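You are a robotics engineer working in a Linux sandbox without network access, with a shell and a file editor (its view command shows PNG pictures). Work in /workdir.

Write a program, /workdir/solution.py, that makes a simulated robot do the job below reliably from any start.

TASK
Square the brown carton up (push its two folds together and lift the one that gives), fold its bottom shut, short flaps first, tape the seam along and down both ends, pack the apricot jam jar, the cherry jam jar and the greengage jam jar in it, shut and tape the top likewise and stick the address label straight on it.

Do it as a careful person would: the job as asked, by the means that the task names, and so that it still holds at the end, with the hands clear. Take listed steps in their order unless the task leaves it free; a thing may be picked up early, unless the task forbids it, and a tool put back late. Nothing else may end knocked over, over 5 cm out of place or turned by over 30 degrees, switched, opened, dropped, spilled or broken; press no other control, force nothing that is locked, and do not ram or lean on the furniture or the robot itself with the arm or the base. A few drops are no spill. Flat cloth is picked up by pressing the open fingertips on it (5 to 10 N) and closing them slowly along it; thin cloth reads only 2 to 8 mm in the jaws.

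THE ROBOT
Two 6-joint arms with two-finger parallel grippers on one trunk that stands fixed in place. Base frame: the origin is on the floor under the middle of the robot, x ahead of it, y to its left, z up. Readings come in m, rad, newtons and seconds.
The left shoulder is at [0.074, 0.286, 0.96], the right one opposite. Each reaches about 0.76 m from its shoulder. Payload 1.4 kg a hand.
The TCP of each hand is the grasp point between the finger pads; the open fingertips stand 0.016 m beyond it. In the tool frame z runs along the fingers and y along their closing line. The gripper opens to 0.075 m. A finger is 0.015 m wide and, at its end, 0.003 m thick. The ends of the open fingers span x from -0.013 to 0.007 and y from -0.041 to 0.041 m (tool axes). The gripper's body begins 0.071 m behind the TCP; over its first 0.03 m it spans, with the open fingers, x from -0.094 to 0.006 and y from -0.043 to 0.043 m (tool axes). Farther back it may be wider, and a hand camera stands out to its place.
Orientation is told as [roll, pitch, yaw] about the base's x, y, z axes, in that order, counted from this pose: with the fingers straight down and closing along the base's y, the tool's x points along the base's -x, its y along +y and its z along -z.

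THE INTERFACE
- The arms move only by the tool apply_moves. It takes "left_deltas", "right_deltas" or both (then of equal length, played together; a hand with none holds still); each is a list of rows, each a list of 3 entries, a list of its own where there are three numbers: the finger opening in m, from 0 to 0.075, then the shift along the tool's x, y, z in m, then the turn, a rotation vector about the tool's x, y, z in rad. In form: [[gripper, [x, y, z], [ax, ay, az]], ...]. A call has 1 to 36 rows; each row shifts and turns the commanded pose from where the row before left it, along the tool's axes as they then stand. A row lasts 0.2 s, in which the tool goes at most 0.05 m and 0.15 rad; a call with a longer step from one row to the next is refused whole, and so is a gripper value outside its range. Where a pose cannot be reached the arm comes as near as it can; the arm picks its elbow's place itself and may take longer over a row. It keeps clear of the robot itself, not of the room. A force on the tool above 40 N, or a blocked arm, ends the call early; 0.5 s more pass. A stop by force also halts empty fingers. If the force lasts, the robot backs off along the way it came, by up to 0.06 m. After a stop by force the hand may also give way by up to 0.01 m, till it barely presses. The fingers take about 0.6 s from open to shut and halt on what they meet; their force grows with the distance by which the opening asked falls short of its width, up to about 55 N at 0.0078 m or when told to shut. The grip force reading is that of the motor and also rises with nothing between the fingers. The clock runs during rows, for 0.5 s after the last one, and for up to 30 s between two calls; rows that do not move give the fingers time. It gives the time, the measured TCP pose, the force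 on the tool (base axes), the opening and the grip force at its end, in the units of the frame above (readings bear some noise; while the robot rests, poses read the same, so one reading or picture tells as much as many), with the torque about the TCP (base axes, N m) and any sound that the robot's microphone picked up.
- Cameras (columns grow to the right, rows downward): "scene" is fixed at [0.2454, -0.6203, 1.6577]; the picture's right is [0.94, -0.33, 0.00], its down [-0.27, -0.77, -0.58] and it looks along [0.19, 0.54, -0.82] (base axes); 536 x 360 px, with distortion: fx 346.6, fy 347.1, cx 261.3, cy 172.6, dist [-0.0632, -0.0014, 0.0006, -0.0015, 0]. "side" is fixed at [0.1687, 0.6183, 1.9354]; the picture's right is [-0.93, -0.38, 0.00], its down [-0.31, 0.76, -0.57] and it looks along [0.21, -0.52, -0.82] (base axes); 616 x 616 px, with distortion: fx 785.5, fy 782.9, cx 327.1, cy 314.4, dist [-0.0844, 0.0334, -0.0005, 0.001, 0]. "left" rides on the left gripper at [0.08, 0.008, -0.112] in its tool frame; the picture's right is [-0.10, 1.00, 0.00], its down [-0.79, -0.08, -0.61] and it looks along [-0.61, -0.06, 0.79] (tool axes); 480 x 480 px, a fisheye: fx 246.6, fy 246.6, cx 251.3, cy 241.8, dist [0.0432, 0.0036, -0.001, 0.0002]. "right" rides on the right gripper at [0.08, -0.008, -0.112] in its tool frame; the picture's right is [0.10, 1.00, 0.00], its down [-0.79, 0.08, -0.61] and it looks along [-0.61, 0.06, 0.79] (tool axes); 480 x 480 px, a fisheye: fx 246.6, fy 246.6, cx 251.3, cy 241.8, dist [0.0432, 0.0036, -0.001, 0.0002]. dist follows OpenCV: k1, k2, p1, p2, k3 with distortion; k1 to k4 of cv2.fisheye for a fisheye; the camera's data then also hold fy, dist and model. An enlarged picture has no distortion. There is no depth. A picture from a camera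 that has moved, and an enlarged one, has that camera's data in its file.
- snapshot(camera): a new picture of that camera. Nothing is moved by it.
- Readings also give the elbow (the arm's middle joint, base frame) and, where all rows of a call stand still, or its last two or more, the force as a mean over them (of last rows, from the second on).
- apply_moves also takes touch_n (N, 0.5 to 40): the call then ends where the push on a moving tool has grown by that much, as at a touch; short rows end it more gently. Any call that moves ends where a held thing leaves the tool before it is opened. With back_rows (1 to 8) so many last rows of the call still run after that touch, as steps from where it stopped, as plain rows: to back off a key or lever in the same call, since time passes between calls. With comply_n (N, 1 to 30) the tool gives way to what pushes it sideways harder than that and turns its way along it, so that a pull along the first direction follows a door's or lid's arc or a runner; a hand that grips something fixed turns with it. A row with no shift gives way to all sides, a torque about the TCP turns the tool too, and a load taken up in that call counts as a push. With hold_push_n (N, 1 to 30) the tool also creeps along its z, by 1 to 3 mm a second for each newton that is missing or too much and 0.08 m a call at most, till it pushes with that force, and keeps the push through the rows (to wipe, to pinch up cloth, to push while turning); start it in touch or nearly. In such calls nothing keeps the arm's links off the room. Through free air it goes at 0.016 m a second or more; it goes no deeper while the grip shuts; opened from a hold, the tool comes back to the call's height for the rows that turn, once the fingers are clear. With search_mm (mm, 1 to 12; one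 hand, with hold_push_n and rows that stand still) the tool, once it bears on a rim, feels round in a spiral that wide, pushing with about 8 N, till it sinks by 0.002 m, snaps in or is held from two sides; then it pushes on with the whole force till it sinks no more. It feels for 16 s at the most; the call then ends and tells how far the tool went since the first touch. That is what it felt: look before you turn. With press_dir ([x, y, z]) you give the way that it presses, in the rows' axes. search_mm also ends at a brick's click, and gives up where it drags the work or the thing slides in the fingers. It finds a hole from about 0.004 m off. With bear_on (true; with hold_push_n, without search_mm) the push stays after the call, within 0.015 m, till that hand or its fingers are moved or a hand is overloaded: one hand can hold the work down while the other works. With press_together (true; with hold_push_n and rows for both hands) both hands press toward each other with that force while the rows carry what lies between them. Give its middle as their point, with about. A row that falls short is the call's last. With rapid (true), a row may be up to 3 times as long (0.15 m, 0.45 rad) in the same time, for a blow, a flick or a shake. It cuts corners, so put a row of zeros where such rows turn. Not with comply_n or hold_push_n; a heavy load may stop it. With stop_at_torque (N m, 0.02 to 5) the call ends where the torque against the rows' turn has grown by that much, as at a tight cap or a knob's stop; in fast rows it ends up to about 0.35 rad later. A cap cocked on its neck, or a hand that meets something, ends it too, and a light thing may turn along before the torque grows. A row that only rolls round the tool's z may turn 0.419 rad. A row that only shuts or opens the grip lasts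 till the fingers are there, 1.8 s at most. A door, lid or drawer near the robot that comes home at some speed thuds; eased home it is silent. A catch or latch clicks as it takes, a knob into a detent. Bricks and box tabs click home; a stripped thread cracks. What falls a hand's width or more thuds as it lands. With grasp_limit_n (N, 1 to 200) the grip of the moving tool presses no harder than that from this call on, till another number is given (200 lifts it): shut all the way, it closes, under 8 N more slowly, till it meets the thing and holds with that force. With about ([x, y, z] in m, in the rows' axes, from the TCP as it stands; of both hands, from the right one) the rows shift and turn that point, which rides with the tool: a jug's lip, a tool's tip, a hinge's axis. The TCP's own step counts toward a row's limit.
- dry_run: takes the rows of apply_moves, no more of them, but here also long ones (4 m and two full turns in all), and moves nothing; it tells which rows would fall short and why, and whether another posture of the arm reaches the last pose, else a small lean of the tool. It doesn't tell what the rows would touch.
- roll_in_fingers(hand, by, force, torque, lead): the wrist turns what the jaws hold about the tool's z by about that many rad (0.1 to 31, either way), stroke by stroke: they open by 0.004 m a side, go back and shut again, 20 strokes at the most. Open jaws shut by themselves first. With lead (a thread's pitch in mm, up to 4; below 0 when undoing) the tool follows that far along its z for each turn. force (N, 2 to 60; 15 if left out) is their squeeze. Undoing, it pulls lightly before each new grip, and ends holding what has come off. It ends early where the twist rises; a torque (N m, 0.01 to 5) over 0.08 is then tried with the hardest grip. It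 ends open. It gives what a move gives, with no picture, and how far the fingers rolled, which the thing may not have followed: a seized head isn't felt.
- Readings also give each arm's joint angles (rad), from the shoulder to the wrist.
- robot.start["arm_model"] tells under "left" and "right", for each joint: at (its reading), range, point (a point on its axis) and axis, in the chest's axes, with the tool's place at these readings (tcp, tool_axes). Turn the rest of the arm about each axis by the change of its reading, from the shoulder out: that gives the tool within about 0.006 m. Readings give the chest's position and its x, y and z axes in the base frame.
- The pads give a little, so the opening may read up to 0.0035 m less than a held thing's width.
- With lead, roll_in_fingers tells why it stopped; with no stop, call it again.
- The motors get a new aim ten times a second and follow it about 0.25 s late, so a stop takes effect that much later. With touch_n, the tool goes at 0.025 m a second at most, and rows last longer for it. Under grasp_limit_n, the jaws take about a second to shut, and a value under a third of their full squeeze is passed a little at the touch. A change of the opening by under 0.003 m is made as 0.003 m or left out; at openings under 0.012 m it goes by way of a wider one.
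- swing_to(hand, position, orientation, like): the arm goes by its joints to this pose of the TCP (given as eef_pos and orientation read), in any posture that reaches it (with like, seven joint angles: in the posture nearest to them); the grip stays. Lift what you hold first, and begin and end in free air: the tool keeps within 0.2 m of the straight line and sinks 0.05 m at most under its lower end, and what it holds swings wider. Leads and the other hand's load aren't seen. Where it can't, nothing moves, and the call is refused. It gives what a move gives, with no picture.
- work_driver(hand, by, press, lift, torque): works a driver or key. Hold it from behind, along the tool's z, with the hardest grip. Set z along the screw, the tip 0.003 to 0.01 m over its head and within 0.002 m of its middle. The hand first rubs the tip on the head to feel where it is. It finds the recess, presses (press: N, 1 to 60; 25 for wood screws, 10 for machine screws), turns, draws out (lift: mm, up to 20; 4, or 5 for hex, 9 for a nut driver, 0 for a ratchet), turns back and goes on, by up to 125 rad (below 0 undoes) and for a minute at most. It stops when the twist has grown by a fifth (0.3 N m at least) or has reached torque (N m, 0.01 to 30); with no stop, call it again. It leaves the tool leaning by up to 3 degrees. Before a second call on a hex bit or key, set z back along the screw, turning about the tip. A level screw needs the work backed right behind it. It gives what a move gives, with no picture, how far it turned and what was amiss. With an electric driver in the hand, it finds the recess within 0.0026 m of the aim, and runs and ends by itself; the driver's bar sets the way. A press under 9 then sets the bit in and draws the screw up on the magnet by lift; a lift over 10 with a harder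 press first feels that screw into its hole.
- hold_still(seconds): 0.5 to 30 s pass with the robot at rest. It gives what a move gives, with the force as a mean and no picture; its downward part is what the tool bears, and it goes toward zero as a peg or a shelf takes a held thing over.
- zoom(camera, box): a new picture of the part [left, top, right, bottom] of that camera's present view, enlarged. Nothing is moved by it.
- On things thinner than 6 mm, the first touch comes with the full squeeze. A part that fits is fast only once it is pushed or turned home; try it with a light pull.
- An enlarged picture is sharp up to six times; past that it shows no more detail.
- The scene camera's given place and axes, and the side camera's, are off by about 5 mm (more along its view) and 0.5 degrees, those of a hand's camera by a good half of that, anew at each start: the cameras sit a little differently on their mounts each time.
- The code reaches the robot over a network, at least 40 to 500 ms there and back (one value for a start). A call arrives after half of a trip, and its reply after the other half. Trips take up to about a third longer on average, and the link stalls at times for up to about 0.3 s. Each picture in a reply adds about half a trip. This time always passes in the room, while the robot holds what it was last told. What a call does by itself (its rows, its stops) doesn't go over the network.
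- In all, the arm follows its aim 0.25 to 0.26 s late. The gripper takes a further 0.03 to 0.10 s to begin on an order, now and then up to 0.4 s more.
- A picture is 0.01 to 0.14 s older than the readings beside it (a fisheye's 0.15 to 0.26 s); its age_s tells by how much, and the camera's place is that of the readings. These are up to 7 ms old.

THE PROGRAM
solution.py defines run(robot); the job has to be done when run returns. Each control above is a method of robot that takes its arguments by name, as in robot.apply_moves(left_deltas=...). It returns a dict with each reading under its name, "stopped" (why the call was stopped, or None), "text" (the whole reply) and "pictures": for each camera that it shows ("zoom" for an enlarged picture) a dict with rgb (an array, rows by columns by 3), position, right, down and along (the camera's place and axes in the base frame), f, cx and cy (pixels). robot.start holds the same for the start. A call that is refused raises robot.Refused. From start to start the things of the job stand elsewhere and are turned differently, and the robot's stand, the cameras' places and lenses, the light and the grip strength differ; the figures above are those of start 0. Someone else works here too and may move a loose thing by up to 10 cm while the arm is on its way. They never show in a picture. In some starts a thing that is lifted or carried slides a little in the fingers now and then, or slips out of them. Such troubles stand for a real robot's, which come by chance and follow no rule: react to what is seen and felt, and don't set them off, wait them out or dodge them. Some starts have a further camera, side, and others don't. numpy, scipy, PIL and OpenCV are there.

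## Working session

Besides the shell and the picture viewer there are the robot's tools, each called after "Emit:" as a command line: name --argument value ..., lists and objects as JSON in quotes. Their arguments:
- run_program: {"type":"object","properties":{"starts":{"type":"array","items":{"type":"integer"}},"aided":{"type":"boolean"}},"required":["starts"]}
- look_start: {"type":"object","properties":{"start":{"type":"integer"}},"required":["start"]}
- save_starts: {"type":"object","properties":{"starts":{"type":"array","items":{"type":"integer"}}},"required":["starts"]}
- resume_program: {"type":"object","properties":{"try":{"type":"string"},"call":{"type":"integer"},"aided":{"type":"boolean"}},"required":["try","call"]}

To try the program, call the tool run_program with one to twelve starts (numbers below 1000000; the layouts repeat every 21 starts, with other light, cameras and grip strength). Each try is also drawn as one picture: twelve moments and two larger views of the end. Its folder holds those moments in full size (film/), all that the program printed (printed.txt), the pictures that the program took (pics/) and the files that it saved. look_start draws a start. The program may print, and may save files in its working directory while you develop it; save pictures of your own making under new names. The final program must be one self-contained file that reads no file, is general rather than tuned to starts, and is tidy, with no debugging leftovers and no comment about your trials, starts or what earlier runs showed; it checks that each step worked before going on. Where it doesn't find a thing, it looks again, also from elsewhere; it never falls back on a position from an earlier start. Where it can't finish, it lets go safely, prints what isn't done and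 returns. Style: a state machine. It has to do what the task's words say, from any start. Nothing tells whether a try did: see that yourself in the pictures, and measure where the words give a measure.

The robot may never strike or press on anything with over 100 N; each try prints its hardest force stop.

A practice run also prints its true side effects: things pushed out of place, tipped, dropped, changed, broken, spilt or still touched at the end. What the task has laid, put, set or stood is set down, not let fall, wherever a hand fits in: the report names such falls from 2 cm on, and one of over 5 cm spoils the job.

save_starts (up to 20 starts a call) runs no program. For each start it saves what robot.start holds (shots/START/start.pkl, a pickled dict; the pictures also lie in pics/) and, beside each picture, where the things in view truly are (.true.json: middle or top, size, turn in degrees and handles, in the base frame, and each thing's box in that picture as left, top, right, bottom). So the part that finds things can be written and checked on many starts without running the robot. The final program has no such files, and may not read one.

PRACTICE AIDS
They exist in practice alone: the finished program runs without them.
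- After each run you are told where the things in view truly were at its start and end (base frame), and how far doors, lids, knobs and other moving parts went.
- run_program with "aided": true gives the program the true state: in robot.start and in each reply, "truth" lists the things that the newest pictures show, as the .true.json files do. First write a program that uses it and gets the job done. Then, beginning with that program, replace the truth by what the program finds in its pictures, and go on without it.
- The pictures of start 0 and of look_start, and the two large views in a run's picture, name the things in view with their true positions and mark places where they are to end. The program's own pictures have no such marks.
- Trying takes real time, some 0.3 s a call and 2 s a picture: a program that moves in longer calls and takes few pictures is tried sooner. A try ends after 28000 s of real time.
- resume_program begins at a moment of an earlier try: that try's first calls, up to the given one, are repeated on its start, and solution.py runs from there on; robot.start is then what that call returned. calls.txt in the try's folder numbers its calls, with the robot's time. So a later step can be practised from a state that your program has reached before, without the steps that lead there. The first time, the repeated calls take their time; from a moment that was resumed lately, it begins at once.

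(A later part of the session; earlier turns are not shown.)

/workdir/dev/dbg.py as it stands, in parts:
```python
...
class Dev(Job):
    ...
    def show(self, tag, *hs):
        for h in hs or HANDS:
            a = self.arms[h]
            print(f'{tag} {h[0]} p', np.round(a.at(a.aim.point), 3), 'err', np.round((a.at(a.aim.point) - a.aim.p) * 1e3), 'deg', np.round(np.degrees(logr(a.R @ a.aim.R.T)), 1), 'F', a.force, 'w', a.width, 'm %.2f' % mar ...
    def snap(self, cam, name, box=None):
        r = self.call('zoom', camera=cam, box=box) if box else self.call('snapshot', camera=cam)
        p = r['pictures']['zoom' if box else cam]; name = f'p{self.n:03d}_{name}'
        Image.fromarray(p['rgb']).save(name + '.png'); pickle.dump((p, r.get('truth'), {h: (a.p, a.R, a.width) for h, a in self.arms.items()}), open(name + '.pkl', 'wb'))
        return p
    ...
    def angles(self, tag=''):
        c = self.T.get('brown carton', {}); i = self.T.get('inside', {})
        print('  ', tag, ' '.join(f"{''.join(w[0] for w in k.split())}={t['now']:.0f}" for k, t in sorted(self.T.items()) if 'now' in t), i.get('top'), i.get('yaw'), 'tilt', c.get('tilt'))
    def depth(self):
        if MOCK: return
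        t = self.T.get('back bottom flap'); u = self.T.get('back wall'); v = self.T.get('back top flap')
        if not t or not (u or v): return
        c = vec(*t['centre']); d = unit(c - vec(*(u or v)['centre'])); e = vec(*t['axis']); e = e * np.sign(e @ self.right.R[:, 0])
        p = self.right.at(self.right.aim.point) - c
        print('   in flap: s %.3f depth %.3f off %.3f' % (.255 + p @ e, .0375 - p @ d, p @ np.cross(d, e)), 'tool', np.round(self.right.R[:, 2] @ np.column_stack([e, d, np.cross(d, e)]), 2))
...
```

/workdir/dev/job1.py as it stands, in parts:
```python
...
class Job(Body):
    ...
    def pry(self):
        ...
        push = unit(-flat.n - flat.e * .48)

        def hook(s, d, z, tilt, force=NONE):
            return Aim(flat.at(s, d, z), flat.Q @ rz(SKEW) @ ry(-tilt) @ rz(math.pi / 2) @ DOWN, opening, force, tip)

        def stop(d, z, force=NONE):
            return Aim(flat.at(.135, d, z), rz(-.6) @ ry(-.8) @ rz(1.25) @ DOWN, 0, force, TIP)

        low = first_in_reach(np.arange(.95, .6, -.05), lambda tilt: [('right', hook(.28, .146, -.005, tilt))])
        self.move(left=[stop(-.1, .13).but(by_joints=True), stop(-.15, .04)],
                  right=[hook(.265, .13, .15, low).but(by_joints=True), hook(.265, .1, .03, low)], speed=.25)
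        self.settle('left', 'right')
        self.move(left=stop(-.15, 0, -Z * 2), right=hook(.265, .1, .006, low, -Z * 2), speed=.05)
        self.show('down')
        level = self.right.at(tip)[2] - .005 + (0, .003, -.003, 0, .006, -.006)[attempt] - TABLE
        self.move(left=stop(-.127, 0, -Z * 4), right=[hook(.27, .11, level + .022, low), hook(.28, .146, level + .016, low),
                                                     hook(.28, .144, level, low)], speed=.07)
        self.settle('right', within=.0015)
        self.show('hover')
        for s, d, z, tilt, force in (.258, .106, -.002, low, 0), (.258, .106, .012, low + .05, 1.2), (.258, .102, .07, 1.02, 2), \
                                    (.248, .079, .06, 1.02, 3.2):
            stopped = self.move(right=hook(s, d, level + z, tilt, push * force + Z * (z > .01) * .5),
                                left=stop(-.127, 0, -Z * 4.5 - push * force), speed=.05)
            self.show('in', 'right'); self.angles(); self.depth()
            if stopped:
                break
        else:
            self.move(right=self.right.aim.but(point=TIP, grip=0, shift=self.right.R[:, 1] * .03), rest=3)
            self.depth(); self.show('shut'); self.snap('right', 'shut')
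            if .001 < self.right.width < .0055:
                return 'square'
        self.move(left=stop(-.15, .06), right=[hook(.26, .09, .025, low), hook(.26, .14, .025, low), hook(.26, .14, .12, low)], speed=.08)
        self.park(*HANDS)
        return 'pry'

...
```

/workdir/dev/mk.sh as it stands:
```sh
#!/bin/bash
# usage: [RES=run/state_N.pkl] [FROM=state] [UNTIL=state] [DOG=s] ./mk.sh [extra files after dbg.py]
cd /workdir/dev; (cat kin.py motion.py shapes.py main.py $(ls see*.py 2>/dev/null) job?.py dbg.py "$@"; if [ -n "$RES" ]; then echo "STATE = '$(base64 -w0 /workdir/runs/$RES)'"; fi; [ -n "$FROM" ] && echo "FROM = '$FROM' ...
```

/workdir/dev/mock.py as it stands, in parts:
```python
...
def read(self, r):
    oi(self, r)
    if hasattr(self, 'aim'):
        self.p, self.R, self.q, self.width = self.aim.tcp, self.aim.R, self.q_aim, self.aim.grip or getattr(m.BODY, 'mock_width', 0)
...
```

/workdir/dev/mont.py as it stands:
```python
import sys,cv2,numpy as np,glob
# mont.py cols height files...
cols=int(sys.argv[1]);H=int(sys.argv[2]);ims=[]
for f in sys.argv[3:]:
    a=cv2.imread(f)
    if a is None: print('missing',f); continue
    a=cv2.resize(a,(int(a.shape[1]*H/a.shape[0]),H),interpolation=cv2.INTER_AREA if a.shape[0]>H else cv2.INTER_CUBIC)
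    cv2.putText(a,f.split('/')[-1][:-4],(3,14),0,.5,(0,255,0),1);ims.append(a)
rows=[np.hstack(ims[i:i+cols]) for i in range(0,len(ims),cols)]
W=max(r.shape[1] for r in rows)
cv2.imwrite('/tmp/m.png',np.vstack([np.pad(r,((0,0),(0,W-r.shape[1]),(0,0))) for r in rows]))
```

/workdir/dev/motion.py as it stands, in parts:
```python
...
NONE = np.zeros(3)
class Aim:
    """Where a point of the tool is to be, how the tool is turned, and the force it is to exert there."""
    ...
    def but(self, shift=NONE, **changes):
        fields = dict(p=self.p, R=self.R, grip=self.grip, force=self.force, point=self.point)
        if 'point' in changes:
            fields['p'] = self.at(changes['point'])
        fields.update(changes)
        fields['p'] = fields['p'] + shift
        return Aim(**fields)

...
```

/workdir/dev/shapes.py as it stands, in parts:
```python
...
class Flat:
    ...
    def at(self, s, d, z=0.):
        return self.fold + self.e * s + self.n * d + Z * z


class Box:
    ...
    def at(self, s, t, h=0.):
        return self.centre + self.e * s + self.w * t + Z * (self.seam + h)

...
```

Emit:
run_program --starts '[0,2,13]' --aided true

```text
start 0: the program ran to its end; ended at 87 s after 43 calls; force stops 0; side effects: parcel left is still touched; parcel back bottom is still touched; parcel left top is still touched; picture: runs/068_start0/film.png
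truly, at the start (base frame, m): brown carton middle [0.526, 0.044, 0.742], turned -85.0 degrees; apricot jam jar middle [0.411, -0.336, 0.782], turned -78.0 degrees; brown carton inside top [0.484, 0.04, 0.819], turned -85.0 degrees; cherry jam jar middle [0.433, -0.443, 0.782], turned -78.0 degrees; greengage jam jar middle [0.505, -0.372, 0.782], turned -78.0 degrees; address label middle [0.41, 0.26, 0.815], turned -100.0 degrees; brown carton left bottom flap middle [0.441, 0.066, 0.749], turned to 0.0 degrees (shut 90.0, open 0.0); brown carton front bottom flap middle [0.44, 0.036, 0.742], turned to 0.0 degrees (shut 90.0, open 0.0); label feeder middle [0.436, 0.255, 0.777], turned -100.0 degrees; jam board middle [0.461, -0.381, 0.746], turned -78.0 degrees; brown carton back bottom flap middle [0.454, -0.113, 0.751], turned to 0.0 degrees (shut 90.0, open 0.0); brown carton left wall middle [0.523, 0.074, 0.749], turned to 2.0 degrees (shut 90.0, open 0.0); brown carton right bottom flap middle [0.46, -0.143, 0.744], turned to -0.0 degrees (shut 90.0, open 0.0); brown carton back wall middle [0.54, -0.106, 0.751], turned to 178.0 degrees (shut 90.0, open 0.0); brown carton left top flap middle [0.605, 0.081, 0.749], turned to 0.0 degrees (shut 90.0, open 0.0); brown carton front top flap middle [0.612, 0.052, 0.742], turned to 0.0 degrees (shut 90.0, open 0.0)
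truly, at the end (base frame, m): brown carton middle [0.51, 0.02, 0.781], turned -68.0 degrees; apricot jam jar middle [0.411, -0.336, 0.782], turned -78.0 degrees; brown carton inside top [0.497, 0.015, 0.868], turned -68.0 degrees; cherry jam jar middle [0.433, -0.443, 0.782], turned -78.0 degrees; greengage jam jar middle [0.505, -0.372, 0.782], turned -78.0 degrees; address label middle [0.41, 0.26, 0.815], turned -100.0 degrees; brown carton back bottom flap middle [0.494, -0.147, 0.822], turned to -5.3 degrees (shut 90.0, open 0.0); brown carton front top flap middle [0.585, 0.051, 0.753], turned to 1.7 degrees (shut 90.0, open 0.0); brown carton right bottom flap middle [0.506, -0.175, 0.812], turned to -0.1 degrees (shut 90.0, open 0.0); brown carton left top flap middle [0.573, 0.078, 0.76], turned to -1.2 degrees (shut 90.0, open 0.0); brown carton back wall middle [0.568, -0.118, 0.79], turned to 178.0 degrees (shut 90.0, open 0.0); brown carton back top flap middle [0.644, -0.087, 0.761], turned to -0.3 degrees (shut 90.0, open 0.0); brown carton left wall middle [0.5, 0.049, 0.787], turned to 2.0 degrees (shut 90.0, open 0.0); brown carton front bottom flap middle [0.434, -0.01, 0.81], turned to 0.0 degrees (shut 90.0, open 0.0); brown carton left bottom flap middle [0.428, 0.02, 0.815], turned to 0.0 degrees (shut 90.0, open 0.0); carton leaflet middle [0.86, -0.043, 0.873], turned -88.0 degrees
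truly, parts that move: brown carton left bottom flap turns from 90 (shut) to 0 (open) degrees: 0 at the start, 0 to 0 on the way, 0 at the end; brown carton front bottom flap turns from 90 (shut) to 0 (open) degrees: 0 at the start, 0 to 0 on the way, 0 at the end; brown carton back bottom flap turns from 90 (shut) to 0 (open) degrees: 0 at the start, -5.3 to 0.5 on the way, -5.3 at the end; brown carton left wall turns from 90 (shut) to 0 (open) degrees: 2 at the start, 2 to 2 on the way, 2 at the end; brown carton right bottom flap turns from 90 (shut) to 0 (open) degrees: -0 at the start, -0.2 to -0 on the way, -0.1 at the end; brown carton back wall turns from 90 (shut) to 0 (open) degrees: 178 at the start, 178 to 178 on the way, 178 at the end; brown carton left top flap turns from 90 (shut) to 0 (open) degrees: 0 at the start, -1.2 to 0.5 on the way, -1.2 at the end; brown carton front top flap turns from 90 (shut) to 0 (open) degrees: 0 at the start, -0.1 to 1.7 on the way, 1.7 at the end
2  0.5 -1. ] w 0.0603 m 0.49
    bbf=0 btf=0 bw=178 fbf=0 ftf=0 lbf=0 ltf=0 lw=2 rbf=-0 [0.473, 0.015, 0.819] -74.0 tilt 0
   in flap: s 0.254 depth 0.033 off 0.075 tool [-0.09 -0.87 -0.48]
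in r p [ 0.491 -0.122  0.822] err [15. 12. 23.] deg [ 2.4 -4.1  0.7] F [-0.9  0.2  0.6] w 0.0603 m 0.56
    bbf=0 btf=0 bw=178 fbf=0 ftf=0 lbf=0 ltf=0 lw=2 rbf=-0 [0.473, 0.015, 0.819] -74.0 tilt 0
   in flap: s 0.242 depth 0.061 off 0.072 tool [-0.1  -0.88 -0.46]
   in flap: s 0.243 depth 0.061 off 0.069 tool [-0.1  -0.88 -0.47]
shut l p [0.654 0.036 0.742] err [11.  4.  2.] deg [ 0.3 -2.4  2.1] F [3.  3.  3.5] w 0.0 m 0.45
shut r p [ 0.492 -0.123  0.82 ] err [12.  9. 19.] deg [ 2.3 -3.9  0.8] F [ 0.8 -0.3  0.9] w 0.0 m 0.54
== mark pry call 30 t=63.9
down l p [0.651 0.044 0.741] err [-3.  3.  1.] deg [0.7 1.7 0.2] F [-3.5  0.8  2.7] w 0.0 m 0.38
down r p [ 0.459 -0.165  0.741] err [-2. -0. -5.] deg [-0.2  0.7  0.3] F [-2.3 -0.6  3.7] w 0.06 m 0.48
hover l p [0.648 0.041 0.742] err [16.  8.  2.] deg [ 0.4 -2.7  2.3] F [4.5 0.5 2.6] w 0.0 m 0.53
hover r p [ 0.427 -0.192  0.735] err [4. 0. 2.] deg [-0.  -0.5 -0. ] F [-1.   0.6  1.5] w 0.06 m 0.33
in r p [ 0.455 -0.167  0.733] err [ 3. -8.  2.] deg [-1.1 -0.8 -1.6] F [-4.5 -3.2  4.6] w 0.06 m 0.47
    bbf=0 btf=0 bw=178 fbf=0 ftf=-0 lbf=0 ltf=0 lw=2 [0.47, 0.008, 0.819] -70.0 tilt 0
   in flap: s 0.265 depth 0.006 off -0.016 tool [-0.02 -0.81 -0.59]
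in r p [ 0.454 -0.166  0.745] err [ 2. -7.  0.] deg [-1.  -0.1 -1.2] F [ 0.4  0.8 -1.9] w 0.0603 m 0.40
    bbf=-1 btf=0 bw=178 fbf=0 ftf=0 lbf=0 ltf=0 lw=2 [0.472, 0.009, 0.824] -70.0 tilt 2
   in flap: s 0.263 depth 0.007 off -0.014 tool [-0.04 -0.86 -0.51]
in r p [ 0.464 -0.158  0.813] err [8. 1. 9.] deg [ 0.4 -1.9 -0.4] F [ 0.   0.6 -2.9] w 0.0603 m 0.46
    bbf=-2 btf=0 bw=178 fbf=0 ftf=1 lbf=0 ltf=-0 lw=2 [0.496, 0.016, 0.864] -69.0 tilt 18
   in flap: s 0.257 depth 0.011 off -0.012 tool [-0.06 -0.98 -0.19]
in r p [ 0.483 -0.134  0.805] err [ 8.  7. 12.] deg [ 1.3 -1.8  0.5] F [-1.3 -1.   0.8] w 0.0603 m 0.51
    bbf=-3 btf=0 bw=178 fbf=0 ftf=1 lbf=0 ltf=-1 lw=2 [0.496, 0.015, 0.865] -69.0 tilt 18
   in flap: s 0.240 depth 0.038 off -0.013 tool [-0.07 -0.98 -0.17]
   in flap: s 0.238 depth 0.041 off -0.006 tool [-0.06 -0.99 -0.1 ]
shut l p [0.644 0.037 0.742] err [12.  4.  2.] deg [-0.2 -1.8  2.5] F [3.9 2.5 4.9] w 0.0 m 0.53
shut r p [ 0.489 -0.131  0.815] err [12.  9. 20.] deg [ 2.2 -3.4  0.5] F [ 0.7 -1.   1. ] w 0.0026 m 0.49
== mark square call 43 t=87.1
wall 150 s

start 2: the program ran to its end; ended at 24 s after 13 calls; force stops 0; side effects: parcel back bottom is still touched; parcel left top is still touched; picture: runs/068_start2/film.png
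truly, at the start (base frame, m): brown carton middle [0.51, 0.142, 0.742], turned -65.0 degrees; apricot jam jar middle [0.446, -0.224, 0.782], turned -88.0 degrees; brown carton inside top [0.471, 0.124, 0.818], turned -65.0 degrees; cherry jam jar middle [0.45, -0.333, 0.782], turned -88.0 degrees; greengage jam jar middle [0.533, -0.276, 0.782], turned -88.0 degrees; address label middle [0.426, 0.375, 0.815], turned -92.0 degrees; brown carton left bottom flap middle [0.422, 0.134, 0.748], turned to 0.0 degrees (shut 90.0, open 0.0); brown carton front bottom flap middle [0.431, 0.105, 0.742], turned to 0.0 degrees (shut 90.0, open 0.0); brown carton left wall middle [0.497, 0.169, 0.748], turned to 2.0 degrees (shut 90.0, open 0.0); brown carton back bottom flap middle [0.494, -0.031, 0.751], turned to 0.0 degrees (shut 90.0, open 0.0); label feeder middle [0.452, 0.374, 0.777], turned -92.0 degrees; brown carton right bottom flap middle [0.51, -0.056, 0.744], turned to -0.0 degrees (shut 90.0, open 0.0); brown carton left top flap middle [0.572, 0.204, 0.748], turned to 0.0 degrees (shut 90.0, open 0.0); brown carton back wall middle [0.573, 0.006, 0.751], turned to 178.0 degrees (shut 90.0, open 0.0); brown carton front top flap middle [0.588, 0.178, 0.742], turned to 0.0 degrees (shut 90.0, open 0.0); jam board middle [0.488, -0.277, 0.746], turned -88.0 degrees
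truly, at the end (base frame, m): brown carton middle [0.511, 0.139, 0.783], turned -63.0 degrees; apricot jam jar middle [0.446, -0.224, 0.782], turned -88.0 degrees; brown carton inside top [0.5, 0.134, 0.87], turned -63.0 degrees; cherry jam jar middle [0.45, -0.333, 0.782], turned -88.0 degrees; greengage jam jar middle [0.533, -0.276, 0.782], turned -88.0 degrees; address label middle [0.426, 0.375, 0.815], turned -92.0 degrees; brown carton back bottom flap middle [0.512, -0.029, 0.826], turned to -5.0 degrees (shut 90.0, open 0.0); brown carton front top flap middle [0.583, 0.176, 0.754], turned to 1.8 degrees (shut 90.0, open 0.0); brown carton right bottom flap middle [0.526, -0.056, 0.815], turned to -0.4 degrees (shut 90.0, open 0.0); brown carton left top flap middle [0.568, 0.202, 0.761], turned to -1.2 degrees (shut 90.0, open 0.0); brown carton back wall middle [0.583, 0.007, 0.792], turned to 178.0 degrees (shut 90.0, open 0.0); brown carton left wall middle [0.499, 0.167, 0.789], turned to 2.0 degrees (shut 90.0, open 0.0); brown carton front bottom flap middle [0.44, 0.102, 0.814], turned to 0.0 degrees (shut 90.0, open 0.0); brown carton back top flap middle [0.655, 0.044, 0.761], turned to -0.3 degrees (shut 90.0, open 0.0); brown carton left bottom flap middle [0.431, 0.132, 0.819], turned to 0.0 degrees (shut 90.0, open 0.0); label feeder middle [0.452, 0.374, 0.777], turned -92.0 degrees
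truly, parts that move: brown carton left bottom flap turns from 90 (shut) to 0 (open) degrees: 0 at the start, 0 to 0 on the way, 0 at the end; brown carton front bottom flap turns from 90 (shut) to 0 (open) degrees: 0 at the start, 0 to 0 on the way, 0 at the end; brown carton left wall turns from 90 (shut) to 0 (open) degrees: 2 at the start, 2 to 2 on the way, 2 at the end; brown carton back bottom flap turns from 90 (shut) to 0 (open) degrees: 0 at the start, -5 to 0.5 on the way, -5 at the end; brown carton right bottom flap turns from 90 (shut) to 0 (open) degrees: -0 at the start, -0.4 to -0 on the way, -0.4 at the end; brown carton left top flap turns from 90 (shut) to 0 (open) degrees: 0 at the start, -1.2 to 0.4 on the way, -1.2 at the end; brown carton back wall turns from 90 (shut) to 0 (open) degrees: 178 at the start, 178 to 178 on the way, 178 at the end; brown carton front top flap turns from 90 (shut) to 0 (open) degrees: 0 at the start, 0 to 1.8 on the way, 1.8 at the end
spot [0.477 0.06  0.74 ]
== mark pry call 0 t=0
down l p [0.65  0.178 0.741] err [-8.  0.  1.] deg [-0.7  1.4 -0.7] F [-6.9  2.2  5.7] w 0.0 m 0.52
down r p [ 0.484 -0.047  0.741] err [-2. -1. -5.] deg [0.2 1.3 0.1] F [-2.6 -1.8  3.3] w 0.0598 m 0.55
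hover l p [0.646 0.175 0.743] err [9. 7. 3.] deg [ 0.8 -2.9  1.6] F [3.7 0.1 3.2] w 0.0 m 0.68
hover r p [ 0.45  -0.078  0.735] err [-3. -0. -1.] deg [ 0.1  0.7 -0.1] F [ 0.9  0.  -1.7] w 0.06 m 0.55
in r p [ 0.477 -0.052  0.734] err [ -0. -10.   0.] deg [-0.9  0.  -2.2] F [-4.4 -3.5  3.8] w 0.06 m 0.57
    bbf=0 btf=0 bw=178 fbf=0 ftf=-0 lbf=0 ltf=0 lw=2 rbf=-0 [0.474, 0.123, 0.819] -64.0 tilt 0
   in flap: s 0.263 depth 0.007 off -0.017 tool [-0.02 -0.81 -0.59]
in r p [ 0.477 -0.049  0.746] err [-1. -7. -2.] deg [-0.6  0.5 -1.8] F [ 1.2 -0.9 -1.7] w 0.0601 m 0.56
    bbf=-1 btf=0 bw=178 fbf=0 ftf=0 lbf=0 ltf=0 lw=2 rbf=-0 [0.476, 0.125, 0.825] -64.0 tilt 2
   in flap: s 0.262 depth 0.009 off -0.014 tool [-0.04 -0.85 -0.52]
in r p [ 0.485 -0.041  0.81 ] err [ 4. -1.  5.] deg [ 0.4 -1.3 -0.9] F [ 0.1  1.1 -1.6] w 0.0601 m 0.56
    bbf=-1 btf=0 bw=178 fbf=0 ftf=0 lbf=0 ltf=0 lw=2 rbf=-0 [0.498, 0.137, 0.864] -64.0 tilt 17
   in flap: s 0.259 depth 0.013 off -0.012 tool [-0.05 -0.98 -0.21]
in r p [ 0.505 -0.014  0.81 ] err [ 7.  7. 14.] deg [ 1.7 -2.  -0.4] F [-2.3 -2.   0.9] w 0.0601 m 0.57
    bbf=-3 btf=0 bw=178 fbf=0 ftf=1 lbf=0 ltf=-1 lw=2 rbf=-0 [0.502, 0.137, 0.869] -63.0 tilt 20
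   in flap: s 0.241 depth 0.041 off -0.012 tool [-0.06 -0.99 -0.13]
   in flap: s 0.239 depth 0.045 off -0.007 tool [-0.05 -0.99 -0.09]
shut l p [0.641 0.171 0.742] err [4. 2. 2.] deg [-0.3 -0.9  1.7] F [2.6 2.3 3.7] w 0.0 m 0.68
shut r p [ 0.509 -0.013  0.817] err [ 9.  7. 19.] deg [ 1.6 -2.9 -0. ] F [ 0.6 -0.6  1.2] w 0.0027 m 0.57
== mark square call 13 t=23.2
wall 46 s

start 13: the program ran to its end; ended at 23 s after 13 calls; force stops 0; side effects: parcel back bottom is still touched; parcel left top is still touched; picture: runs/068_start13/film.png
truly, at the start (base frame, m): apricot jam jar middle [0.507, -0.369, 0.782], turned -172.0 degrees; brown carton inside top [0.489, 0.063, 0.818], turned -90.0 degrees; cherry jam jar middle [0.398, -0.384, 0.782], turned -172.0 degrees; greengage jam jar middle [0.464, -0.461, 0.782], turned -172.0 degrees; address label middle [0.401, 0.263, 0.815], turned -105.0 degrees; label feeder middle [0.426, 0.257, 0.777], turned -105.0 degrees; brown carton back bottom flap middle [0.444, -0.087, 0.751], turned to 0.0 degrees (shut 90.0, open 0.0); jam board middle [0.458, -0.416, 0.746], turned -172.0 degrees; brown carton back wall middle [0.531, -0.087, 0.751], turned to 178.0 degrees (shut 90.0, open 0.0); brown carton front bottom flap middle [0.444, 0.063, 0.742], turned to 0.0 degrees (shut 90.0, open 0.0); brown carton back top flap middle [0.617, -0.087, 0.751], turned to 0.0 degrees (shut 90.0, open 0.0); brown carton left bottom flap middle [0.448, 0.093, 0.748], turned to 0.0 degrees (shut 90.0, open 0.0); red tape gun middle [0.67, -0.345, 0.769], turned -90.0 degrees; brown carton left wall middle [0.531, 0.093, 0.748], turned to 2.0 degrees (shut 90.0, open 0.0)
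truly, at the end (base frame, m): apricot jam jar middle [0.507, -0.369, 0.782], turned -172.0 degrees; brown carton inside top [0.515, 0.061, 0.864], turned -88.0 degrees; cherry jam jar middle [0.398, -0.384, 0.782], turned -172.0 degrees; greengage jam jar middle [0.464, -0.461, 0.782], turned -172.0 degrees; address label middle [0.401, 0.263, 0.815], turned -105.0 degrees; brown carton back bottom flap middle [0.459, -0.091, 0.819], turned to -9.3 degrees (shut 90.0, open 0.0); brown carton front top flap middle [0.613, 0.064, 0.752], turned to 2.2 degrees (shut 90.0, open 0.0); brown carton right bottom flap middle [0.459, -0.121, 0.806], turned to -0.4 degrees (shut 90.0, open 0.0); brown carton left top flap middle [0.61, 0.095, 0.759], turned to -1.6 degrees (shut 90.0, open 0.0); brown carton back wall middle [0.539, -0.088, 0.786], turned to 178.0 degrees (shut 90.0, open 0.0); brown carton left wall middle [0.532, 0.092, 0.784], turned to 2.0 degrees (shut 90.0, open 0.0); brown carton front bottom flap middle [0.449, 0.059, 0.805], turned to 0.0 degrees (shut 90.0, open 0.0); brown carton back top flap middle [0.621, -0.085, 0.76], turned to -0.9 degrees (shut 90.0, open 0.0); brown carton left bottom flap middle [0.453, 0.089, 0.81], turned to 0.0 degrees (shut 90.0, open 0.0); carton leaflet middle [0.86, -0.086, 0.873], turned -88.0 degrees; label feeder middle [0.426, 0.257, 0.777], turned -105.0 degrees
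truly, parts that move: brown carton back bottom flap turns from 90 (shut) to 0 (open) degrees: 0 at the start, -9.3 to 0.5 on the way, -9.3 at the end; brown carton back wall turns from 90 (shut) to 0 (open) degrees: 178 at the start, 178 to 178 on the way, 178 at the end; brown carton front bottom flap turns from 90 (shut) to 0 (open) degrees: 0 at the start, 0 to 0 on the way, 0 at the end; brown carton back top flap turns from 90 (shut) to 0 (open) degrees: 0 at the start, -0.9 to 0 on the way, -0.9 at the end; brown carton left bottom flap turns from 90 (shut) to 0 (open) degrees: 0 at the start, 0 to 0 on the way, 0 at the end; brown carton left wall turns from 90 (shut) to 0 (open) degrees: 2 at the start, 2 to 2 on the way, 2 at the end; brown carton front top flap turns from 90 (shut) to 0 (open) degrees: 0 at the start, 0 to 2.2 on the way, 2.2 at the end; brown carton left top flap turns from 90 (shut) to 0 (open) degrees: 0 at the start, -1.6 to 0.5 on the way, -1.6 at the end
spot [ 0.45 -0.02  0.74]
== mark pry call 0 t=0
down l p [0.678 0.038 0.747] err [-3.  5.  7.] deg [0.8 1.6 0. ] F [-6.6  2.7  6.4] w 0.0 m 0.16
down r p [ 0.429 -0.098  0.746] err [-2. -1. -0.] deg [-0.7  0.8  0.6] F [-2.1 -2.1  3. ] w 0.0598 m 0.72
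hover l p [0.671 0.036 0.749] err [13.  3.  9.] deg [-0.4 -3.3  1.9] F [ 4.5 -1.2  3.1] w 0.0 m 0.34
hover r p [ 0.391 -0.108  0.743] err [4. 4. 2.] deg [ 0.6 -0.4 -0. ] F [-0.6 -0.8  1. ] w 0.06 m 0.47
in r p [ 0.419 -0.093  0.739] err [-6. -3.  1.] deg [-1.6  0.6 -0.3] F [-7.7 -2.6  6.9] w 0.0598 m 0.73
    bbf=-0 btf=0 bw=178 fbf=0 ftf=-0 lbf=0 ltf=0 lw=2 [0.489, 0.063, 0.819] -89.0 tilt None
   in flap: s 0.261 depth 0.008 off -0.012 tool [-0.04 -0.8  -0.59]
in r p [ 0.419 -0.093  0.746] err [-6. -3. -6.] deg [-0.7  1.4 -0.1] F [-1.8 -0.4 -2.1] w 0.0601 m 0.70
    bbf=-0 btf=0 bw=178 fbf=0 ftf=-0 lbf=0 ltf=0 lw=2 [0.491, 0.063, 0.822] -88.0 tilt None
   in flap: s 0.259 depth 0.008 off -0.009 tool [-0.05 -0.84 -0.54]
in r p [ 0.43  -0.091  0.813] err [ 1. -1.  2.] deg [ 0.4 -1.  -0.4] F [-1.4  1.1 -1.3] w 0.0601 m 0.69
    bbf=-2 btf=0 bw=178 fbf=0 ftf=0 lbf=0 ltf=0 lw=2 [0.516, 0.065, 0.861] -89.0 tilt None
   in flap: s 0.259 depth 0.010 off -0.005 tool [-0.06 -0.97 -0.24]
in r p [ 0.454 -0.074  0.803] err [2. 6. 3.] deg [ 1.2 -0.3  0.8] F [-3.  -1.1  0.5] w 0.0601 m 0.79
    bbf=-4 btf=-0 bw=178 fbf=0 ftf=1 lbf=0 ltf=-1 lw=2 [0.516, 0.064, 0.862] -88.0 tilt None
   in flap: s 0.241 depth 0.037 off -0.011 tool [-0.08 -0.97 -0.21]
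   in flap: s 0.236 depth 0.041 off -0.002 tool [-0.08 -0.99 -0.12]
shut l p [0.667 0.034 0.748] err [9. 1. 8.] deg [-1.1 -1.7  2.1] F [4.7 1.5 5.3] w 0.0 m 0.34
shut r p [ 0.461 -0.072  0.816] err [ 7.  7. 13.] deg [ 0.4 -2.3  1. ] F [-0.5  0.   1.6] w 0.0027 m 0.74
== mark square call 13 t=22.6
wall 45 s
```

```bash
cd /workdir; head -32 runs/068_start0/printed.txt | cut -c1-130 | grep -v "depth 0.0[3-9]"| sed 's/deg \[[^]]*\]//' | grep -v "^shut" | head -40; python3 dev/mont.py 3 400 runs/068_start0/p0*.png
```

```text
spot [ 0.451 -0.02   0.74 ]
== mark pry call 0 t=0
down l p [0.671 0.03  0.741] err [-6.  4.  1.]  F [-6.7  5.1  7.7] w 0.0 m 0.17
down r p [ 0.438 -0.124  0.743] err [-3.  0. -3.]  F [-2.3 -0.5  3.7] w 0.06 m 0.62
hover l p [0.664 0.03  0.742] err [9. 5. 2.]  F [ 4.2 -1.3  2.8] w 0.0 m 0.34
hover r p [ 0.402 -0.138  0.742] err [5. 5. 4.]  F [-0.3 -1.3 -1.7] w 0.06 m 0.44
in r p [ 0.434 -0.118  0.737] err [1. 0. 2.]  F [-0.3 -0.5  1.5] w 0.06 m 0.62
    bbf=0 btf=0 bw=178 fbf=0 ftf=0 lbf=0 ltf=0 lw=2 rbf=-0 [0.483, 0.024, 0.819] -78.0 tilt 0
   in flap: s 0.234 depth 0.004 off -0.014 tool [ 0.02 -0.81 -0.59]
in r p [ 0.44  -0.112  0.758] err [7. 6. 9.]  F [ 1.3  0.3 -2.3] w 0.06 m 0.59
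    bbf=-0 btf=0 bw=178 fbf=0 ftf=0 lbf=0 ltf=0 lw=2 rbf=-0 [0.483, 0.023, 0.819] -78.0 tilt 0
   in flap: s 0.229 depth 0.011 off 0.007 tool [ 0.01 -0.86 -0.52]
in r p [ 0.448 -0.11   0.823] err [10.  8. 15.]  F [ 0.7 -0.3 -0.2] w 0.06 m 0.57
    bbf=-0 btf=0 bw=178 fbf=0 ftf=0 lbf=0 ltf=0 lw=2 rbf=-0 [0.483, 0.023, 0.819] -77.0 tilt 0
   in flap: s 0.228 depth 0.019 off 0.072 tool [ 0.01 -0.88 -0.48]
in r p [ 0.474 -0.09   0.82 ] err [14. 15. 22.]  F [-2.1 -0.8  0.7] w 0.06 m 0.68
    bbf=-0 btf=0 bw=178 fbf=0 ftf=0 lbf=0 ltf=0 lw=2 rbf=-0 [0.483, 0.023, 0.819] -77.0 tilt 0
== mark pry call 15 t=31.8
down l p [0.666 0.042 0.742] err [1. 4. 2.]  F [-3.9  1.   4.1] w 0.0 m 0.30
down r p [ 0.458 -0.161  0.742] err [-2. -5. -4.]  F [-1.9 -1.   3.1] w 0.0603 m 0.54
hover l p [0.657 0.038 0.743] err [15.  6.  3.]  F [5.  0.6 1.7] w 0.0 m 0.45
hover r p [ 0.427 -0.18   0.742] err [5. 2. 2.]  F [-0.6 -1.2  1.5] w 0.0603 m 0.37
in r p [ 0.459 -0.151  0.743] err [ 6. -1.  5.]  F [-1.1 -0.8  2. ] w 0.0603 m 0.52
    bbf=0 btf=0 bw=178 fbf=0 ftf=0 lbf=0 ltf=0 lw=2 rbf=-0 [0.473, 0.014, 0.819] -74.0 tilt 0
   in flap: s 0.261 depth 0.021 off -0.007 tool [-0.07 -0.82 -0.57]
in r p [ 0.461 -0.147  0.76 ] err [9. 4. 8.]  F [ 1.4  0.8 -0.9] w 0.0603 m 0.46
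    bbf=0 btf=0 bw=178 fbf=0 ftf=0 lbf=0 ltf=0 lw=2 rbf=-0 [0.473, 0.015, 0.819] -74.0 tilt 0
   in flap: s 0.258 depth 0.025 off 0.010 tool [-0.08 -0.85 -0.52]
```

```bash
cd /workdir/dev
python3 - <<'E'
s=open('job1.py').read()
s=s.replace('''        def stop(d, z, force=NONE):
            return Aim(flat.at(.135, d, z),''','''        def pin(z, force=NONE):
            return Aim(flat.at(.125, -.105, z),''')
s=s.replace("left=[stop(-.1, .13).but(by_joints=True), stop(-.15, .04)]","left=[pin(.13).but(by_joints=True), pin(.04)]")
s=s.replace("left=stop(-.15, 0, -Z * 2)","left=pin(.008, -Z * 2)")
s=s.replace("left=stop(-.127, 0, -Z * 4)","left=pin(.008, -Z * 6)")
s=s.replace("left=stop(-.127, 0, -Z * 4.5 - push * force)","left=pin(.008, -Z * 6 - push * force / 2)")
s=s.replace("left=stop(-.15, .06)","left=pin(.06)")
s=s.replace("(0, .003, -.003, 0, .006, -.006)[attempt]","(0, -.003, .003, 0, -.006, .006)[attempt]")
s=s.replace("(.258, .106, -.002, low, 0), (.258, .106, .012, low + .05, 1.2)","(.26, .11, -.002, low, 0), (.26, .11, .012, low + .05, 1.2)")
s=s.replace("hook(.28, .146","hook(.275, .146").replace("hook(.28, .144","hook(.275, .144")
s=s.replace("            self.show('in', 'right'); self.angles(); self.depth()\n","            self.show('in', 'right'); self.depth()\n").replace("self.depth(); self.show('shut'); self.snap('right', 'shut')","self.depth(); self.angles(); self.show('shut')")
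open('job1.py','w').write(s)
E
./mk.sh; timeout 300 python3 mock.py 0 2 7 8 10 13 18
```

```text
ok
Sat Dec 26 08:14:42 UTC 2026
--- start 0
spot [ 0.451 -0.02   0.74 ]
wall 1 s
sim time 64
--- start 2
spot [0.477 0.06  0.74 ]
wall 1 s
sim time 65
--- start 7
spot [0.45  0.011 0.74 ]
wall 1 s
sim time 64
--- start 8
spot [0.45 0.06 0.74]
wall 1 s
sim time 63
--- start 10
spot [0.491 0.06  0.74 ]
wall 1 s
sim time 64
--- start 13
spot [ 0.45 -0.02  0.74]
wall 1 s
sim time 63
--- start 18
spot [ 0.45 -0.02  0.74]
wall 1 s
sim time 64
```

```bash
cd /workdir/dev; cat e_short.py e_long.py e_gun.py; cat ../runs/057_start0/solution.py | sed -n '/^def run/,/^_run/p' | cut -c1-220 | head -50
```

```text
def run(robot):
    b = begin(robot)
    c, e, w, th = box_truth(b); print(c, e, th)
    g = .04
    def F(phi, f, gap=.003, rho=.058):
        out = {}
        for h, o in ('left', -e), ('right', e):
            a = rad(phi); u, m = -o*math.sin(a) + Z*math.cos(a), o*math.cos(a) + Z*math.sin(a)
            R = frame(-Z - (.15 + .4*min(phi, 90)/90)*o + .45*w, x=-w); s = np.sign(R[:, 1] @ o)
            out[h] = Aim(c + o*.105 + Z*.168 + u*rho + m*(gap + .003), R, g, -m*f, vec(-.003, s*g/2, .016))
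        return out
    b.move(**{h: [a.but(Z*.04 - X*.02, by_joints=True), a] for h, a in F(0, 0, .015).items()}); b.settle('left', 'right')
    for phi, f in (2, .5), (6, 1.5), (9, 2), (12, 2.5), (16, 3), (22, 3), (30, 3), (45, 3), (70, 3), (90, 3), (110, 3):
        b.move(**F(phi, f), speed=.06); b.show(f'{phi}'); b.angles()
        if phi in (6, 30): b.look(f'a{phi}', c + Z*.14, .5)
        if not MOCK and b.T['left wall']['now'] < 55: break
    b.look('a3', c + Z*.14, .5); b.mark()
    b.move(**F(0, 0, .01), speed=.06); b.look('a4', c + Z*.14, .5); b.mark()
def run(robot):
    b = begin(robot)
    c, e, w, th = box_truth(b); print(c, e, th)
    g = .035
    def F(phi, f, gap=.003, rho=.058):
        out = {}
        for h, o, side in ('left', w, -e), ('right', -w, e):
            a = rad(phi); u, m = -o*math.sin(a) + Z*math.cos(a), o*math.cos(a) + Z*math.sin(a)
            k = min(phi, 90)/90
            R = frame(-Z - 1.25*side - o*((-.2 + .2*k) if h == 'left' else .1), x=side - Z); s = np.sign(R[:, 1] @ o)
            out[h] = Aim(c + o*.075 + Z*.172 + side*(.012 + .02*k) + u*rho + m*(gap + .003), R, g, -m*f, vec(.003, s*g/2, .014))
        return out
    b.move(**{h: a.but(Z*.02) for h, a in dict(left=b.left.aim, right=b.right.aim).items()})
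    b.move(**{h: [a.but(Z*.04, by_joints=True), a] for h, a in F(0, 0, .015).items()}); b.settle('left', 'right')
    for phi, f in (6, 2), (16, 5), (30, 6), (45, 7), (70, 7), (90, 9):
        b.move(**F(phi, f), speed=.06); b.show(f'{phi}'); b.angles()
        if phi in (6, 45): b.look(f'a{phi}', c + Z*.14, .5)
    b.call('hold_still', seconds=10); b.look('a3', c + Z*.14, .5); b.mark()
    b.move(**F(35, 0, .015), speed=.06); b.look('a4', c + Z*.14, .5); b.mark()
def run(robot):
    b = begin(robot)
    C = vec(.67, -.344, .769); u, v = -Y, -X
    Rg = np.column_stack([u, v, -Z])
    grip = C + u*-.055 + v*.017 - Z*.004
    Rp = ry(-.32) @ Rg
    b.move(right=[Aim(grip + vec(-.06, 0, .12), ry(-.45) @ Rg, .06, by_joints=True), Aim(grip - Rp[:, 2]*.05, Rp, .06)], left=Aim(vec(.40, .16, .9), DOWN, .06, point=TIP, by_joints=True))
    b.settle('right'); b.snap('right', 'a0')
    b.move(right=Aim(grip, Rp, .06), speed=.06); b.show('at', 'right')
    b.move(right=Aim(grip, Rp, 0), rest=5); b.show('shut', 'right'); b.look('a1', C, .45); print(b.T.get('red tape gun')); b.mark()
    b.right.load = (4., vec(.09, -.02, 0))
    b.move(right=Aim(grip + vec(-.05, 0, .10), Rp, 0), speed=.08); r = b.call('hold_still', seconds=1); b.show('up', 'right'); print(r['right_ft_torque'])
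    b.look('a2', C + Z*.1, .45); print(b.T.get('red tape gun')); b.mark()
    ROLL = vec(.1965, .0333, -.004)
    az = .45; m = rz(az) @ Y
    def G(p, lean, f=NONE): return Aim(p, rz(az) @ rx(-rad(lean)) @ np.column_stack([-Z, Y, X]), 0, f, ROLL)
    p0 = vec(.55, -.12, .765)
    b.move(right=G(p0 + Z*.10, 20).but(by_joints=True), speed=.12); r = b.call('hold_still', seconds=1); b.show('upright', 'right'); print(r['right_ft_torque'])
    b.look('a3', p0 + Z*.15, .5); print(b.T.get('red tape gun')); b.look('a4', p0 + Z*.15, .5, 'scene'); b.mark()
def run(robot):
    b = begin(robot)
    c, e, w, th = box_truth(b); print(c, e, th)
    def S(phi, f, gap=.003, rho=.058, g=.04):
        out = {}
        for h, o in ('left', -e), ('right', e):
            a = rad(phi); u, m = -o*math.sin(a) + Z*math.cos(a), o*math.cos(a) + Z*math.sin(a)
            R = frame(-Z - (.15 + .4*min(phi, 90)/90)*o + .45*w, x=-w); s = np.sign(R[:, 1] @ o)
            out[h] = Aim(c + o*.105 + Z*.168 + u*rho + m*(gap + .003), R, g, -m*f, vec(-.003, s*g/2, .016))
        return out
    b.move(**S(102, 3), speed=.06); b.call('hold_still', seconds=8); b.angles()
    b.move(**{h: a.but(Z*.09, force=NONE) for h, a in dict(left=b.left.aim, right=b.right.aim).items()}); b.angles('free')
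    c, e, w, th = box_truth(b)
    def F(phi, f, gap=.003, rho=.058, g=.035, y=0):
        o, side = -w, -e
        a = rad(phi); u, m = -o*math.sin(a) + Z*math.cos(a), o*math.cos(a) + Z*math.sin(a)
        R = frame(-Z - .6*side - o*.3, x=side - Z); s = np.sign(R[:, 1] @ o)
        return Aim(c + o*.075 + Z*.172 + side*y + u*rho + m*(gap + .003), R, g, -m*f, vec(.003, s*g/2, .014))
    def back(f, gap=.003):
        R = frame(-Z - 1.5*e + .45*w, x=e - Z); s = np.sign(R[:, 1] @ w)
        return Aim(c + w*(.078 + gap) + Z*.19 + e*.01, R, .04, -w*f, vec(.003, s*.02, .014))
    b.move(left=[F(0, 0, .015).but(Z*.04, by_joints=True), F(0, 0, .015)], right=[back(0, .012).but(Z*.06 + e*.07 - w*.005, by_joints=True), back(0, .012)])
    b.look('a0', c + Z*.14, .5); b.mark()
    for phi, f in (4, 2), (12, 5), (20, 7), (30, 8), (45, 8), (60, 8), (75, 9):
        l = F(phi, f)
        b.move(left=l, right=back(l.force @ w), speed=.06); b.show(f'{phi}', 'left'); b.angles()
        if phi in (20, 45, 75): b.look(f'a{phi}', c + Z*.14, .4, 'scene')
STATE = 'gASV2CkAAAAAAAB9lCiMBGFybXOUfZQojARsZWZ0lIwKPHJ1bl9wYXRoPpSMA0FybZSTlCmBlH2UKIwEaGFuZJRoA4wBcJSMFm51bXB5Ll9jb3JlLm11bHRpYXJyYXmUjAxfcmVjb25zdHJ1Y3SUk5SMBW51bXB5lIwHbmRhcnJheZSTlEsAhZRDAWKUh5RSlChLAUsDhZRoDowFZHR


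_run = run
def run(robot):
    import os, signal, threading, traceback
    def bark(*a):
        print('WATCHDOG', flush=True); traceback.print_stack(); raise SystemExit(1)
    try:
        signal.signal(signal.SIGALRM, bark); signal.alarm(400)
    except Exception as e:
        print('no alarm', e)
    t = threading.Timer(400 + 30, lambda: os._exit(3)); t.daemon = True; t.start()
    t0 = time.time()
    import sys, types
    if __name__ not in sys.modules or not hasattr(sys.modules[__name__], "Arm"):
        m = sys.modules.get(Arm.__module__) or sys.modules.setdefault(Arm.__module__, types.ModuleType(Arm.__module__))
        m.__dict__.update({k: v for k, v in globals().items() if isinstance(v, type) and v.__module__ == Arm.__module__})
    try:
        _run(robot)
    finally:
        t.cancel(); print('wall %.0f s' % (time.time() - t0))
```

```bash
cd /workdir/dev; for r in 052 054; do echo "#### $r"; cat ../runs/${r}_start0/solution.py | sed -n '/^def run/,/^_run/p' | grep -v "^STATE" | cut -c1-240 | head -40; done; cat ../runs/052_start0/printed.txt | cut -c1-170 | head -40
```

```text
#### 052
def run(robot):
    b = begin(robot)
    c, e, w, th = box_truth(b); print(c, e, th)
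    az = math.atan2(e[0], -e[1]); m = -e
    def G(p, lean, f=NONE): return Aim(p + w*.008, rz(az) @ rx(-rad(lean)) @ np.column_stack([-Z, Y, X]), 0, f, ROLL)
    top = c + Z*.174
    p0 = top + e*(.105 + .012) - Z*.055
    hold = b.left.aim
    angles = lambda t='': print('   ', b.T['brown carton']['centre'], b.T['back bottom flap']['now'], b.T['front bottom flap']['now'])
    def go(tag, p, lean, f, **k):
        b.move(right=G(p, lean, f), left=hold and hold.but(force=hold.force - f*vec(1, 1, 0)), speed=.05, **k); b.show(tag, 'right'); angles()
    go('near', p0 - Z*.02 + e*.004, -10, m*1)
    go('up', p0 + Z*.01, -10, m*6)
    for z in .024, .036, .048: go('up', p0 + Z*z, -10, m*6)
    go('up', p0 + Z*.062, -5, m*3)
    edge = top + e*.105
    go('top', edge + Z*.012 + m*.02, 0, m*1 - Z*4)
    go('top', edge + Z*.012 + m*.08, 0, -Z*6); b.look('a0', p0, .4, 'scene'); b.mark()
    b.move(left=hold.but(Z*.04 + m*.05, force=NONE), speed=.06); b.move(left=b.left.aim.but(m*.1)); hold = None; angles()
    go('top', edge + Z*.012 + m*.12, 0, -Z*6); b.look('a1', top, .5); b.mark()
    go('lift', edge + Z*.04 + m*.12, 0, NONE); b.look('a2', top, .4, 'scene')
    go('back', edge + Z*.04 + m*.13, -20, NONE); b.look('a3', top, .4, 'scene')
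    go('back', edge + Z*.04 + m*.14, -40, NONE); b.look('a4', top, .4, 'scene')
    go('back', edge + Z*.07 + m*.14, -55, NONE); b.look('a5', top, .4, 'scene')


_run = run
def run(robot):
    import os, signal, threading, traceback
    def bark(*a):
        print('WATCHDOG', flush=True); traceback.print_stack(); raise SystemExit(1)
    try:
        signal.signal(signal.SIGALRM, bark); signal.alarm(250)
    except Exception as e:
        print('no alarm', e)
    t = threading.Timer(250 + 30, lambda: os._exit(3)); t.daemon = True; t.start()
    t0 = time.time()
    import sys, types
    if __name__ not in sys.modules or not hasattr(sys.modules[__name__], "Arm"):
        m = sys.modules.get(Arm.__module__) or sys.modules.setdefault(Arm.__module__, types.ModuleType(Arm.__module__))
#### 054
def run(robot):
    b = begin(robot)
    c, e, w, th = box_truth(b); print(c, e, th)
    az = math.atan2(e[0], -e[1]); m = -e
    def G(p, lean, f=NONE): return Aim(p + w*.008, rz(az) @ rx(-rad(lean)) @ np.column_stack([-Z, Y, X]), 0, f, ROLL)
    top = c + Z*.174
    angles = lambda t='': print('   ', b.T['brown carton']['centre'], b.T['brown carton']['yaw'], b.T['back bottom flap']['now'], b.T['front bottom flap']['now'])
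    def go(tag, p, lean, f, **k):
        b.move(right=G(p, lean, f), speed=.1, **k); b.show(tag, 'right'); angles()
    edge = top + m*.105
    go('cut', edge - Z*.055 + m*.012, 40, NONE)
    go('cut', edge - Z*.055 + m*.012, 36, NONE)
    go('cut', edge - Z*.055 + m*.012, 32, NONE)
    go('cut', edge - Z*.055 + m*.012, 28, NONE)
    go('cut', edge - Z*.055 + m*.012, 24, NONE)
    go('off', edge + Z*.05 + m*.03, 10, NONE)
    go('off', edge + Z*.05 - m*.25, 0, NONE); b.look('a0', edge, .3); b.mark()
    print(json.dumps(b.T['brown carton']), list(b.T))


_run = run
def run(robot):
    import os, signal, threading, traceback
    def bark(*a):
        print('WATCHDOG', flush=True); traceback.print_stack(); raise SystemExit(1)
    try:
        signal.signal(signal.SIGALRM, bark); signal.alarm(250)
    except Exception as e:
        print('no alarm', e)
    t = threading.Timer(250 + 30, lambda: os._exit(3)); t.daemon = True; t.start()
    t0 = time.time()
    import sys, types
    if __name__ not in sys.modules or not hasattr(sys.modules[__name__], "Arm"):
        m = sys.modules.get(Arm.__module__) or sys.modules.setdefault(Arm.__module__, types.ModuleType(Arm.__module__))
        m.__dict__.update({k: v for k, v in globals().items() if isinstance(v, type) and v.__module__ == Arm.__module__})
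    try:
        _run(robot)
    finally:
        t.cancel(); print('wall %.0f s' % (time.time() - t0))
[ 0.4524 -0.0145  0.74  ] [ 0.2924 -0.9563  0.    ] 88.1
near r p [ 0.494 -0.131  0.839] err [-1. -3.  0.] deg [ 0.3  0.2 -0.9] F [ 0.  -1.9 -2.9] w 0.0217 m 0.63
    [0.38, -0.034, 0.864] 90.3 90.3
[147] None ['heard: rip']
up r p [ 0.493 -0.122  0.867] err [-1.  2. -2.] deg [ 0.7  0.1 -0. ] F [ 0.8 -5.6 -5.5] w 0.0217 m 0.70
    [0.378, -0.029, 0.867] 90.3 90.3
[148] None ['heard: rip']
up r p [ 0.491 -0.121  0.879] err [-3.  3. -4.] deg [0.8 0.6 0.2] F [ 2.2 -5.7 -6.5] w 0.0217 m 0.73
    [0.378, -0.028, 0.868] 90.3 90.3
up r p [ 0.491 -0.12   0.892] err [-4.  4. -3.] deg [0.9 0.7 0.3] F [ 2.2 -4.1 -5.9] w 0.0217 m 0.77
    [0.378, -0.027, 0.869] 90.3 90.3
[150] None ['heard: rip']
up r p [ 0.49  -0.118  0.905] err [-4.  6. -2.] deg [1.  0.7 0.4] F [ 0.9 -4.9 -6.9] w 0.0217 m 0.80
    [0.378, -0.026, 0.869] 90.3 90.3
[151] None ['heard: rip']
up r p [ 0.487 -0.103  0.923] err [-7. 21.  2.] deg [2.4 0.2 2.1] F [ 1.9  0.5 -4.8] w 0.0217 m 0.86
    [0.38, -0.033, 0.864] 90.3 90.3
top r p [ 0.475 -0.086  0.919] err [-10.   8.  -7.] deg [1.  1.5 0.9] F [-1.7 -1.5 -1.4] w 0.0217 m 0.89
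    [0.38, -0.033, 0.864] 90.3 90.3
[153] None ['heard: rip, rip']
top r p [ 0.468 -0.045  0.918] err [ 0. -9. -8.] deg [-1.3  0.8 -1.2] F [-0.7 -0.8 -0.1] w 0.0217 m 0.94
    [0.38, -0.033, 0.864] 90.3 90.3
a0 A bbf=90.3 btf=1.6 bw=91.9 fbf=90.3 ftf=-6.0 lbf=90.7 ltf=-0.6 lw=88.1 rbf=90.3 [0.38, -0.033, 0.864] -73.0 90
== mark  call 154 t=None
    [0.38, -0.033, 0.864] 90.3 90.3
[157] None ['heard: rip']
top r p [ 0.456 -0.007  0.919] err [ -0. -10.  -7.] deg [-1.4  0.7 -1. ] F [-1.4 -2.3  0.6] w 0.0217 m 0.99
    [0.379, -0.033, 0.864] 90.3 90.3
a1 A bbf=90.3 bw=91.9 fbf=90.3 lbf=90.7 ltf=-0.6 lw=88.1 rbf=90.3 rw=88.1 [0.379, -0.033, 0.864] -73.0 90
== mark  call 158 t=None
lift r p [ 0.458 -0.002  0.952] err [ 2. -5. -2.] deg [-0.4  0.1 -1.1] F [ 0.5 -0.1 -5.2] w 0.0217 m 1.09
    [0.379, -0.034, 0.864] 90.3 90.3
a2 A bbf=90.3 bw=91.9 fbf=90.3 lbf=90.7 ltf=-0.6 lw=88.1 rbf=90.2 rw=88.1 [0.379, -0.034, 0.864] -73.0 90
back r p [0.457 0.01  0.954] err [ 4. -1. -0.] deg [-0.3 -0.2 -0.5] F [ 0.8  1.6 -3.5] w 0.0217 m 0.92
    [0.379, -0.034, 0.864] 90.3 90.3
a3 A bbf=90.3 bw=91.9 fbf=90.3 lbf=90.7 ltf=-0.6 lw=88.1 rbf=90.2 rw=88.1 [0.379, -0.034, 0.864] -73.0 90
back r p [0.451 0.021 0.955] err [ 1. -1.  1.] deg [-0.1 -0.  -0.5] F [-0.5  0.4 -3.1] w 0.0217 m 0.74
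    [0.379, -0.034, 0.864] 90.3 90.3
a4 A bbf=90.3 bw=91.9 fbf=90.3 lbf=90.7 ltf=-0.6 lw=88.1 rbf=90.2 rw=88.1 [0.379, -0.034, 0.864] -73.0 90
back r p [0.451 0.021 0.986] err [1. 0. 2.] deg [ 0.  -0.1 -0. ] F [ 0.3  0.6 -3. ] w 0.0217 m 0.68
```

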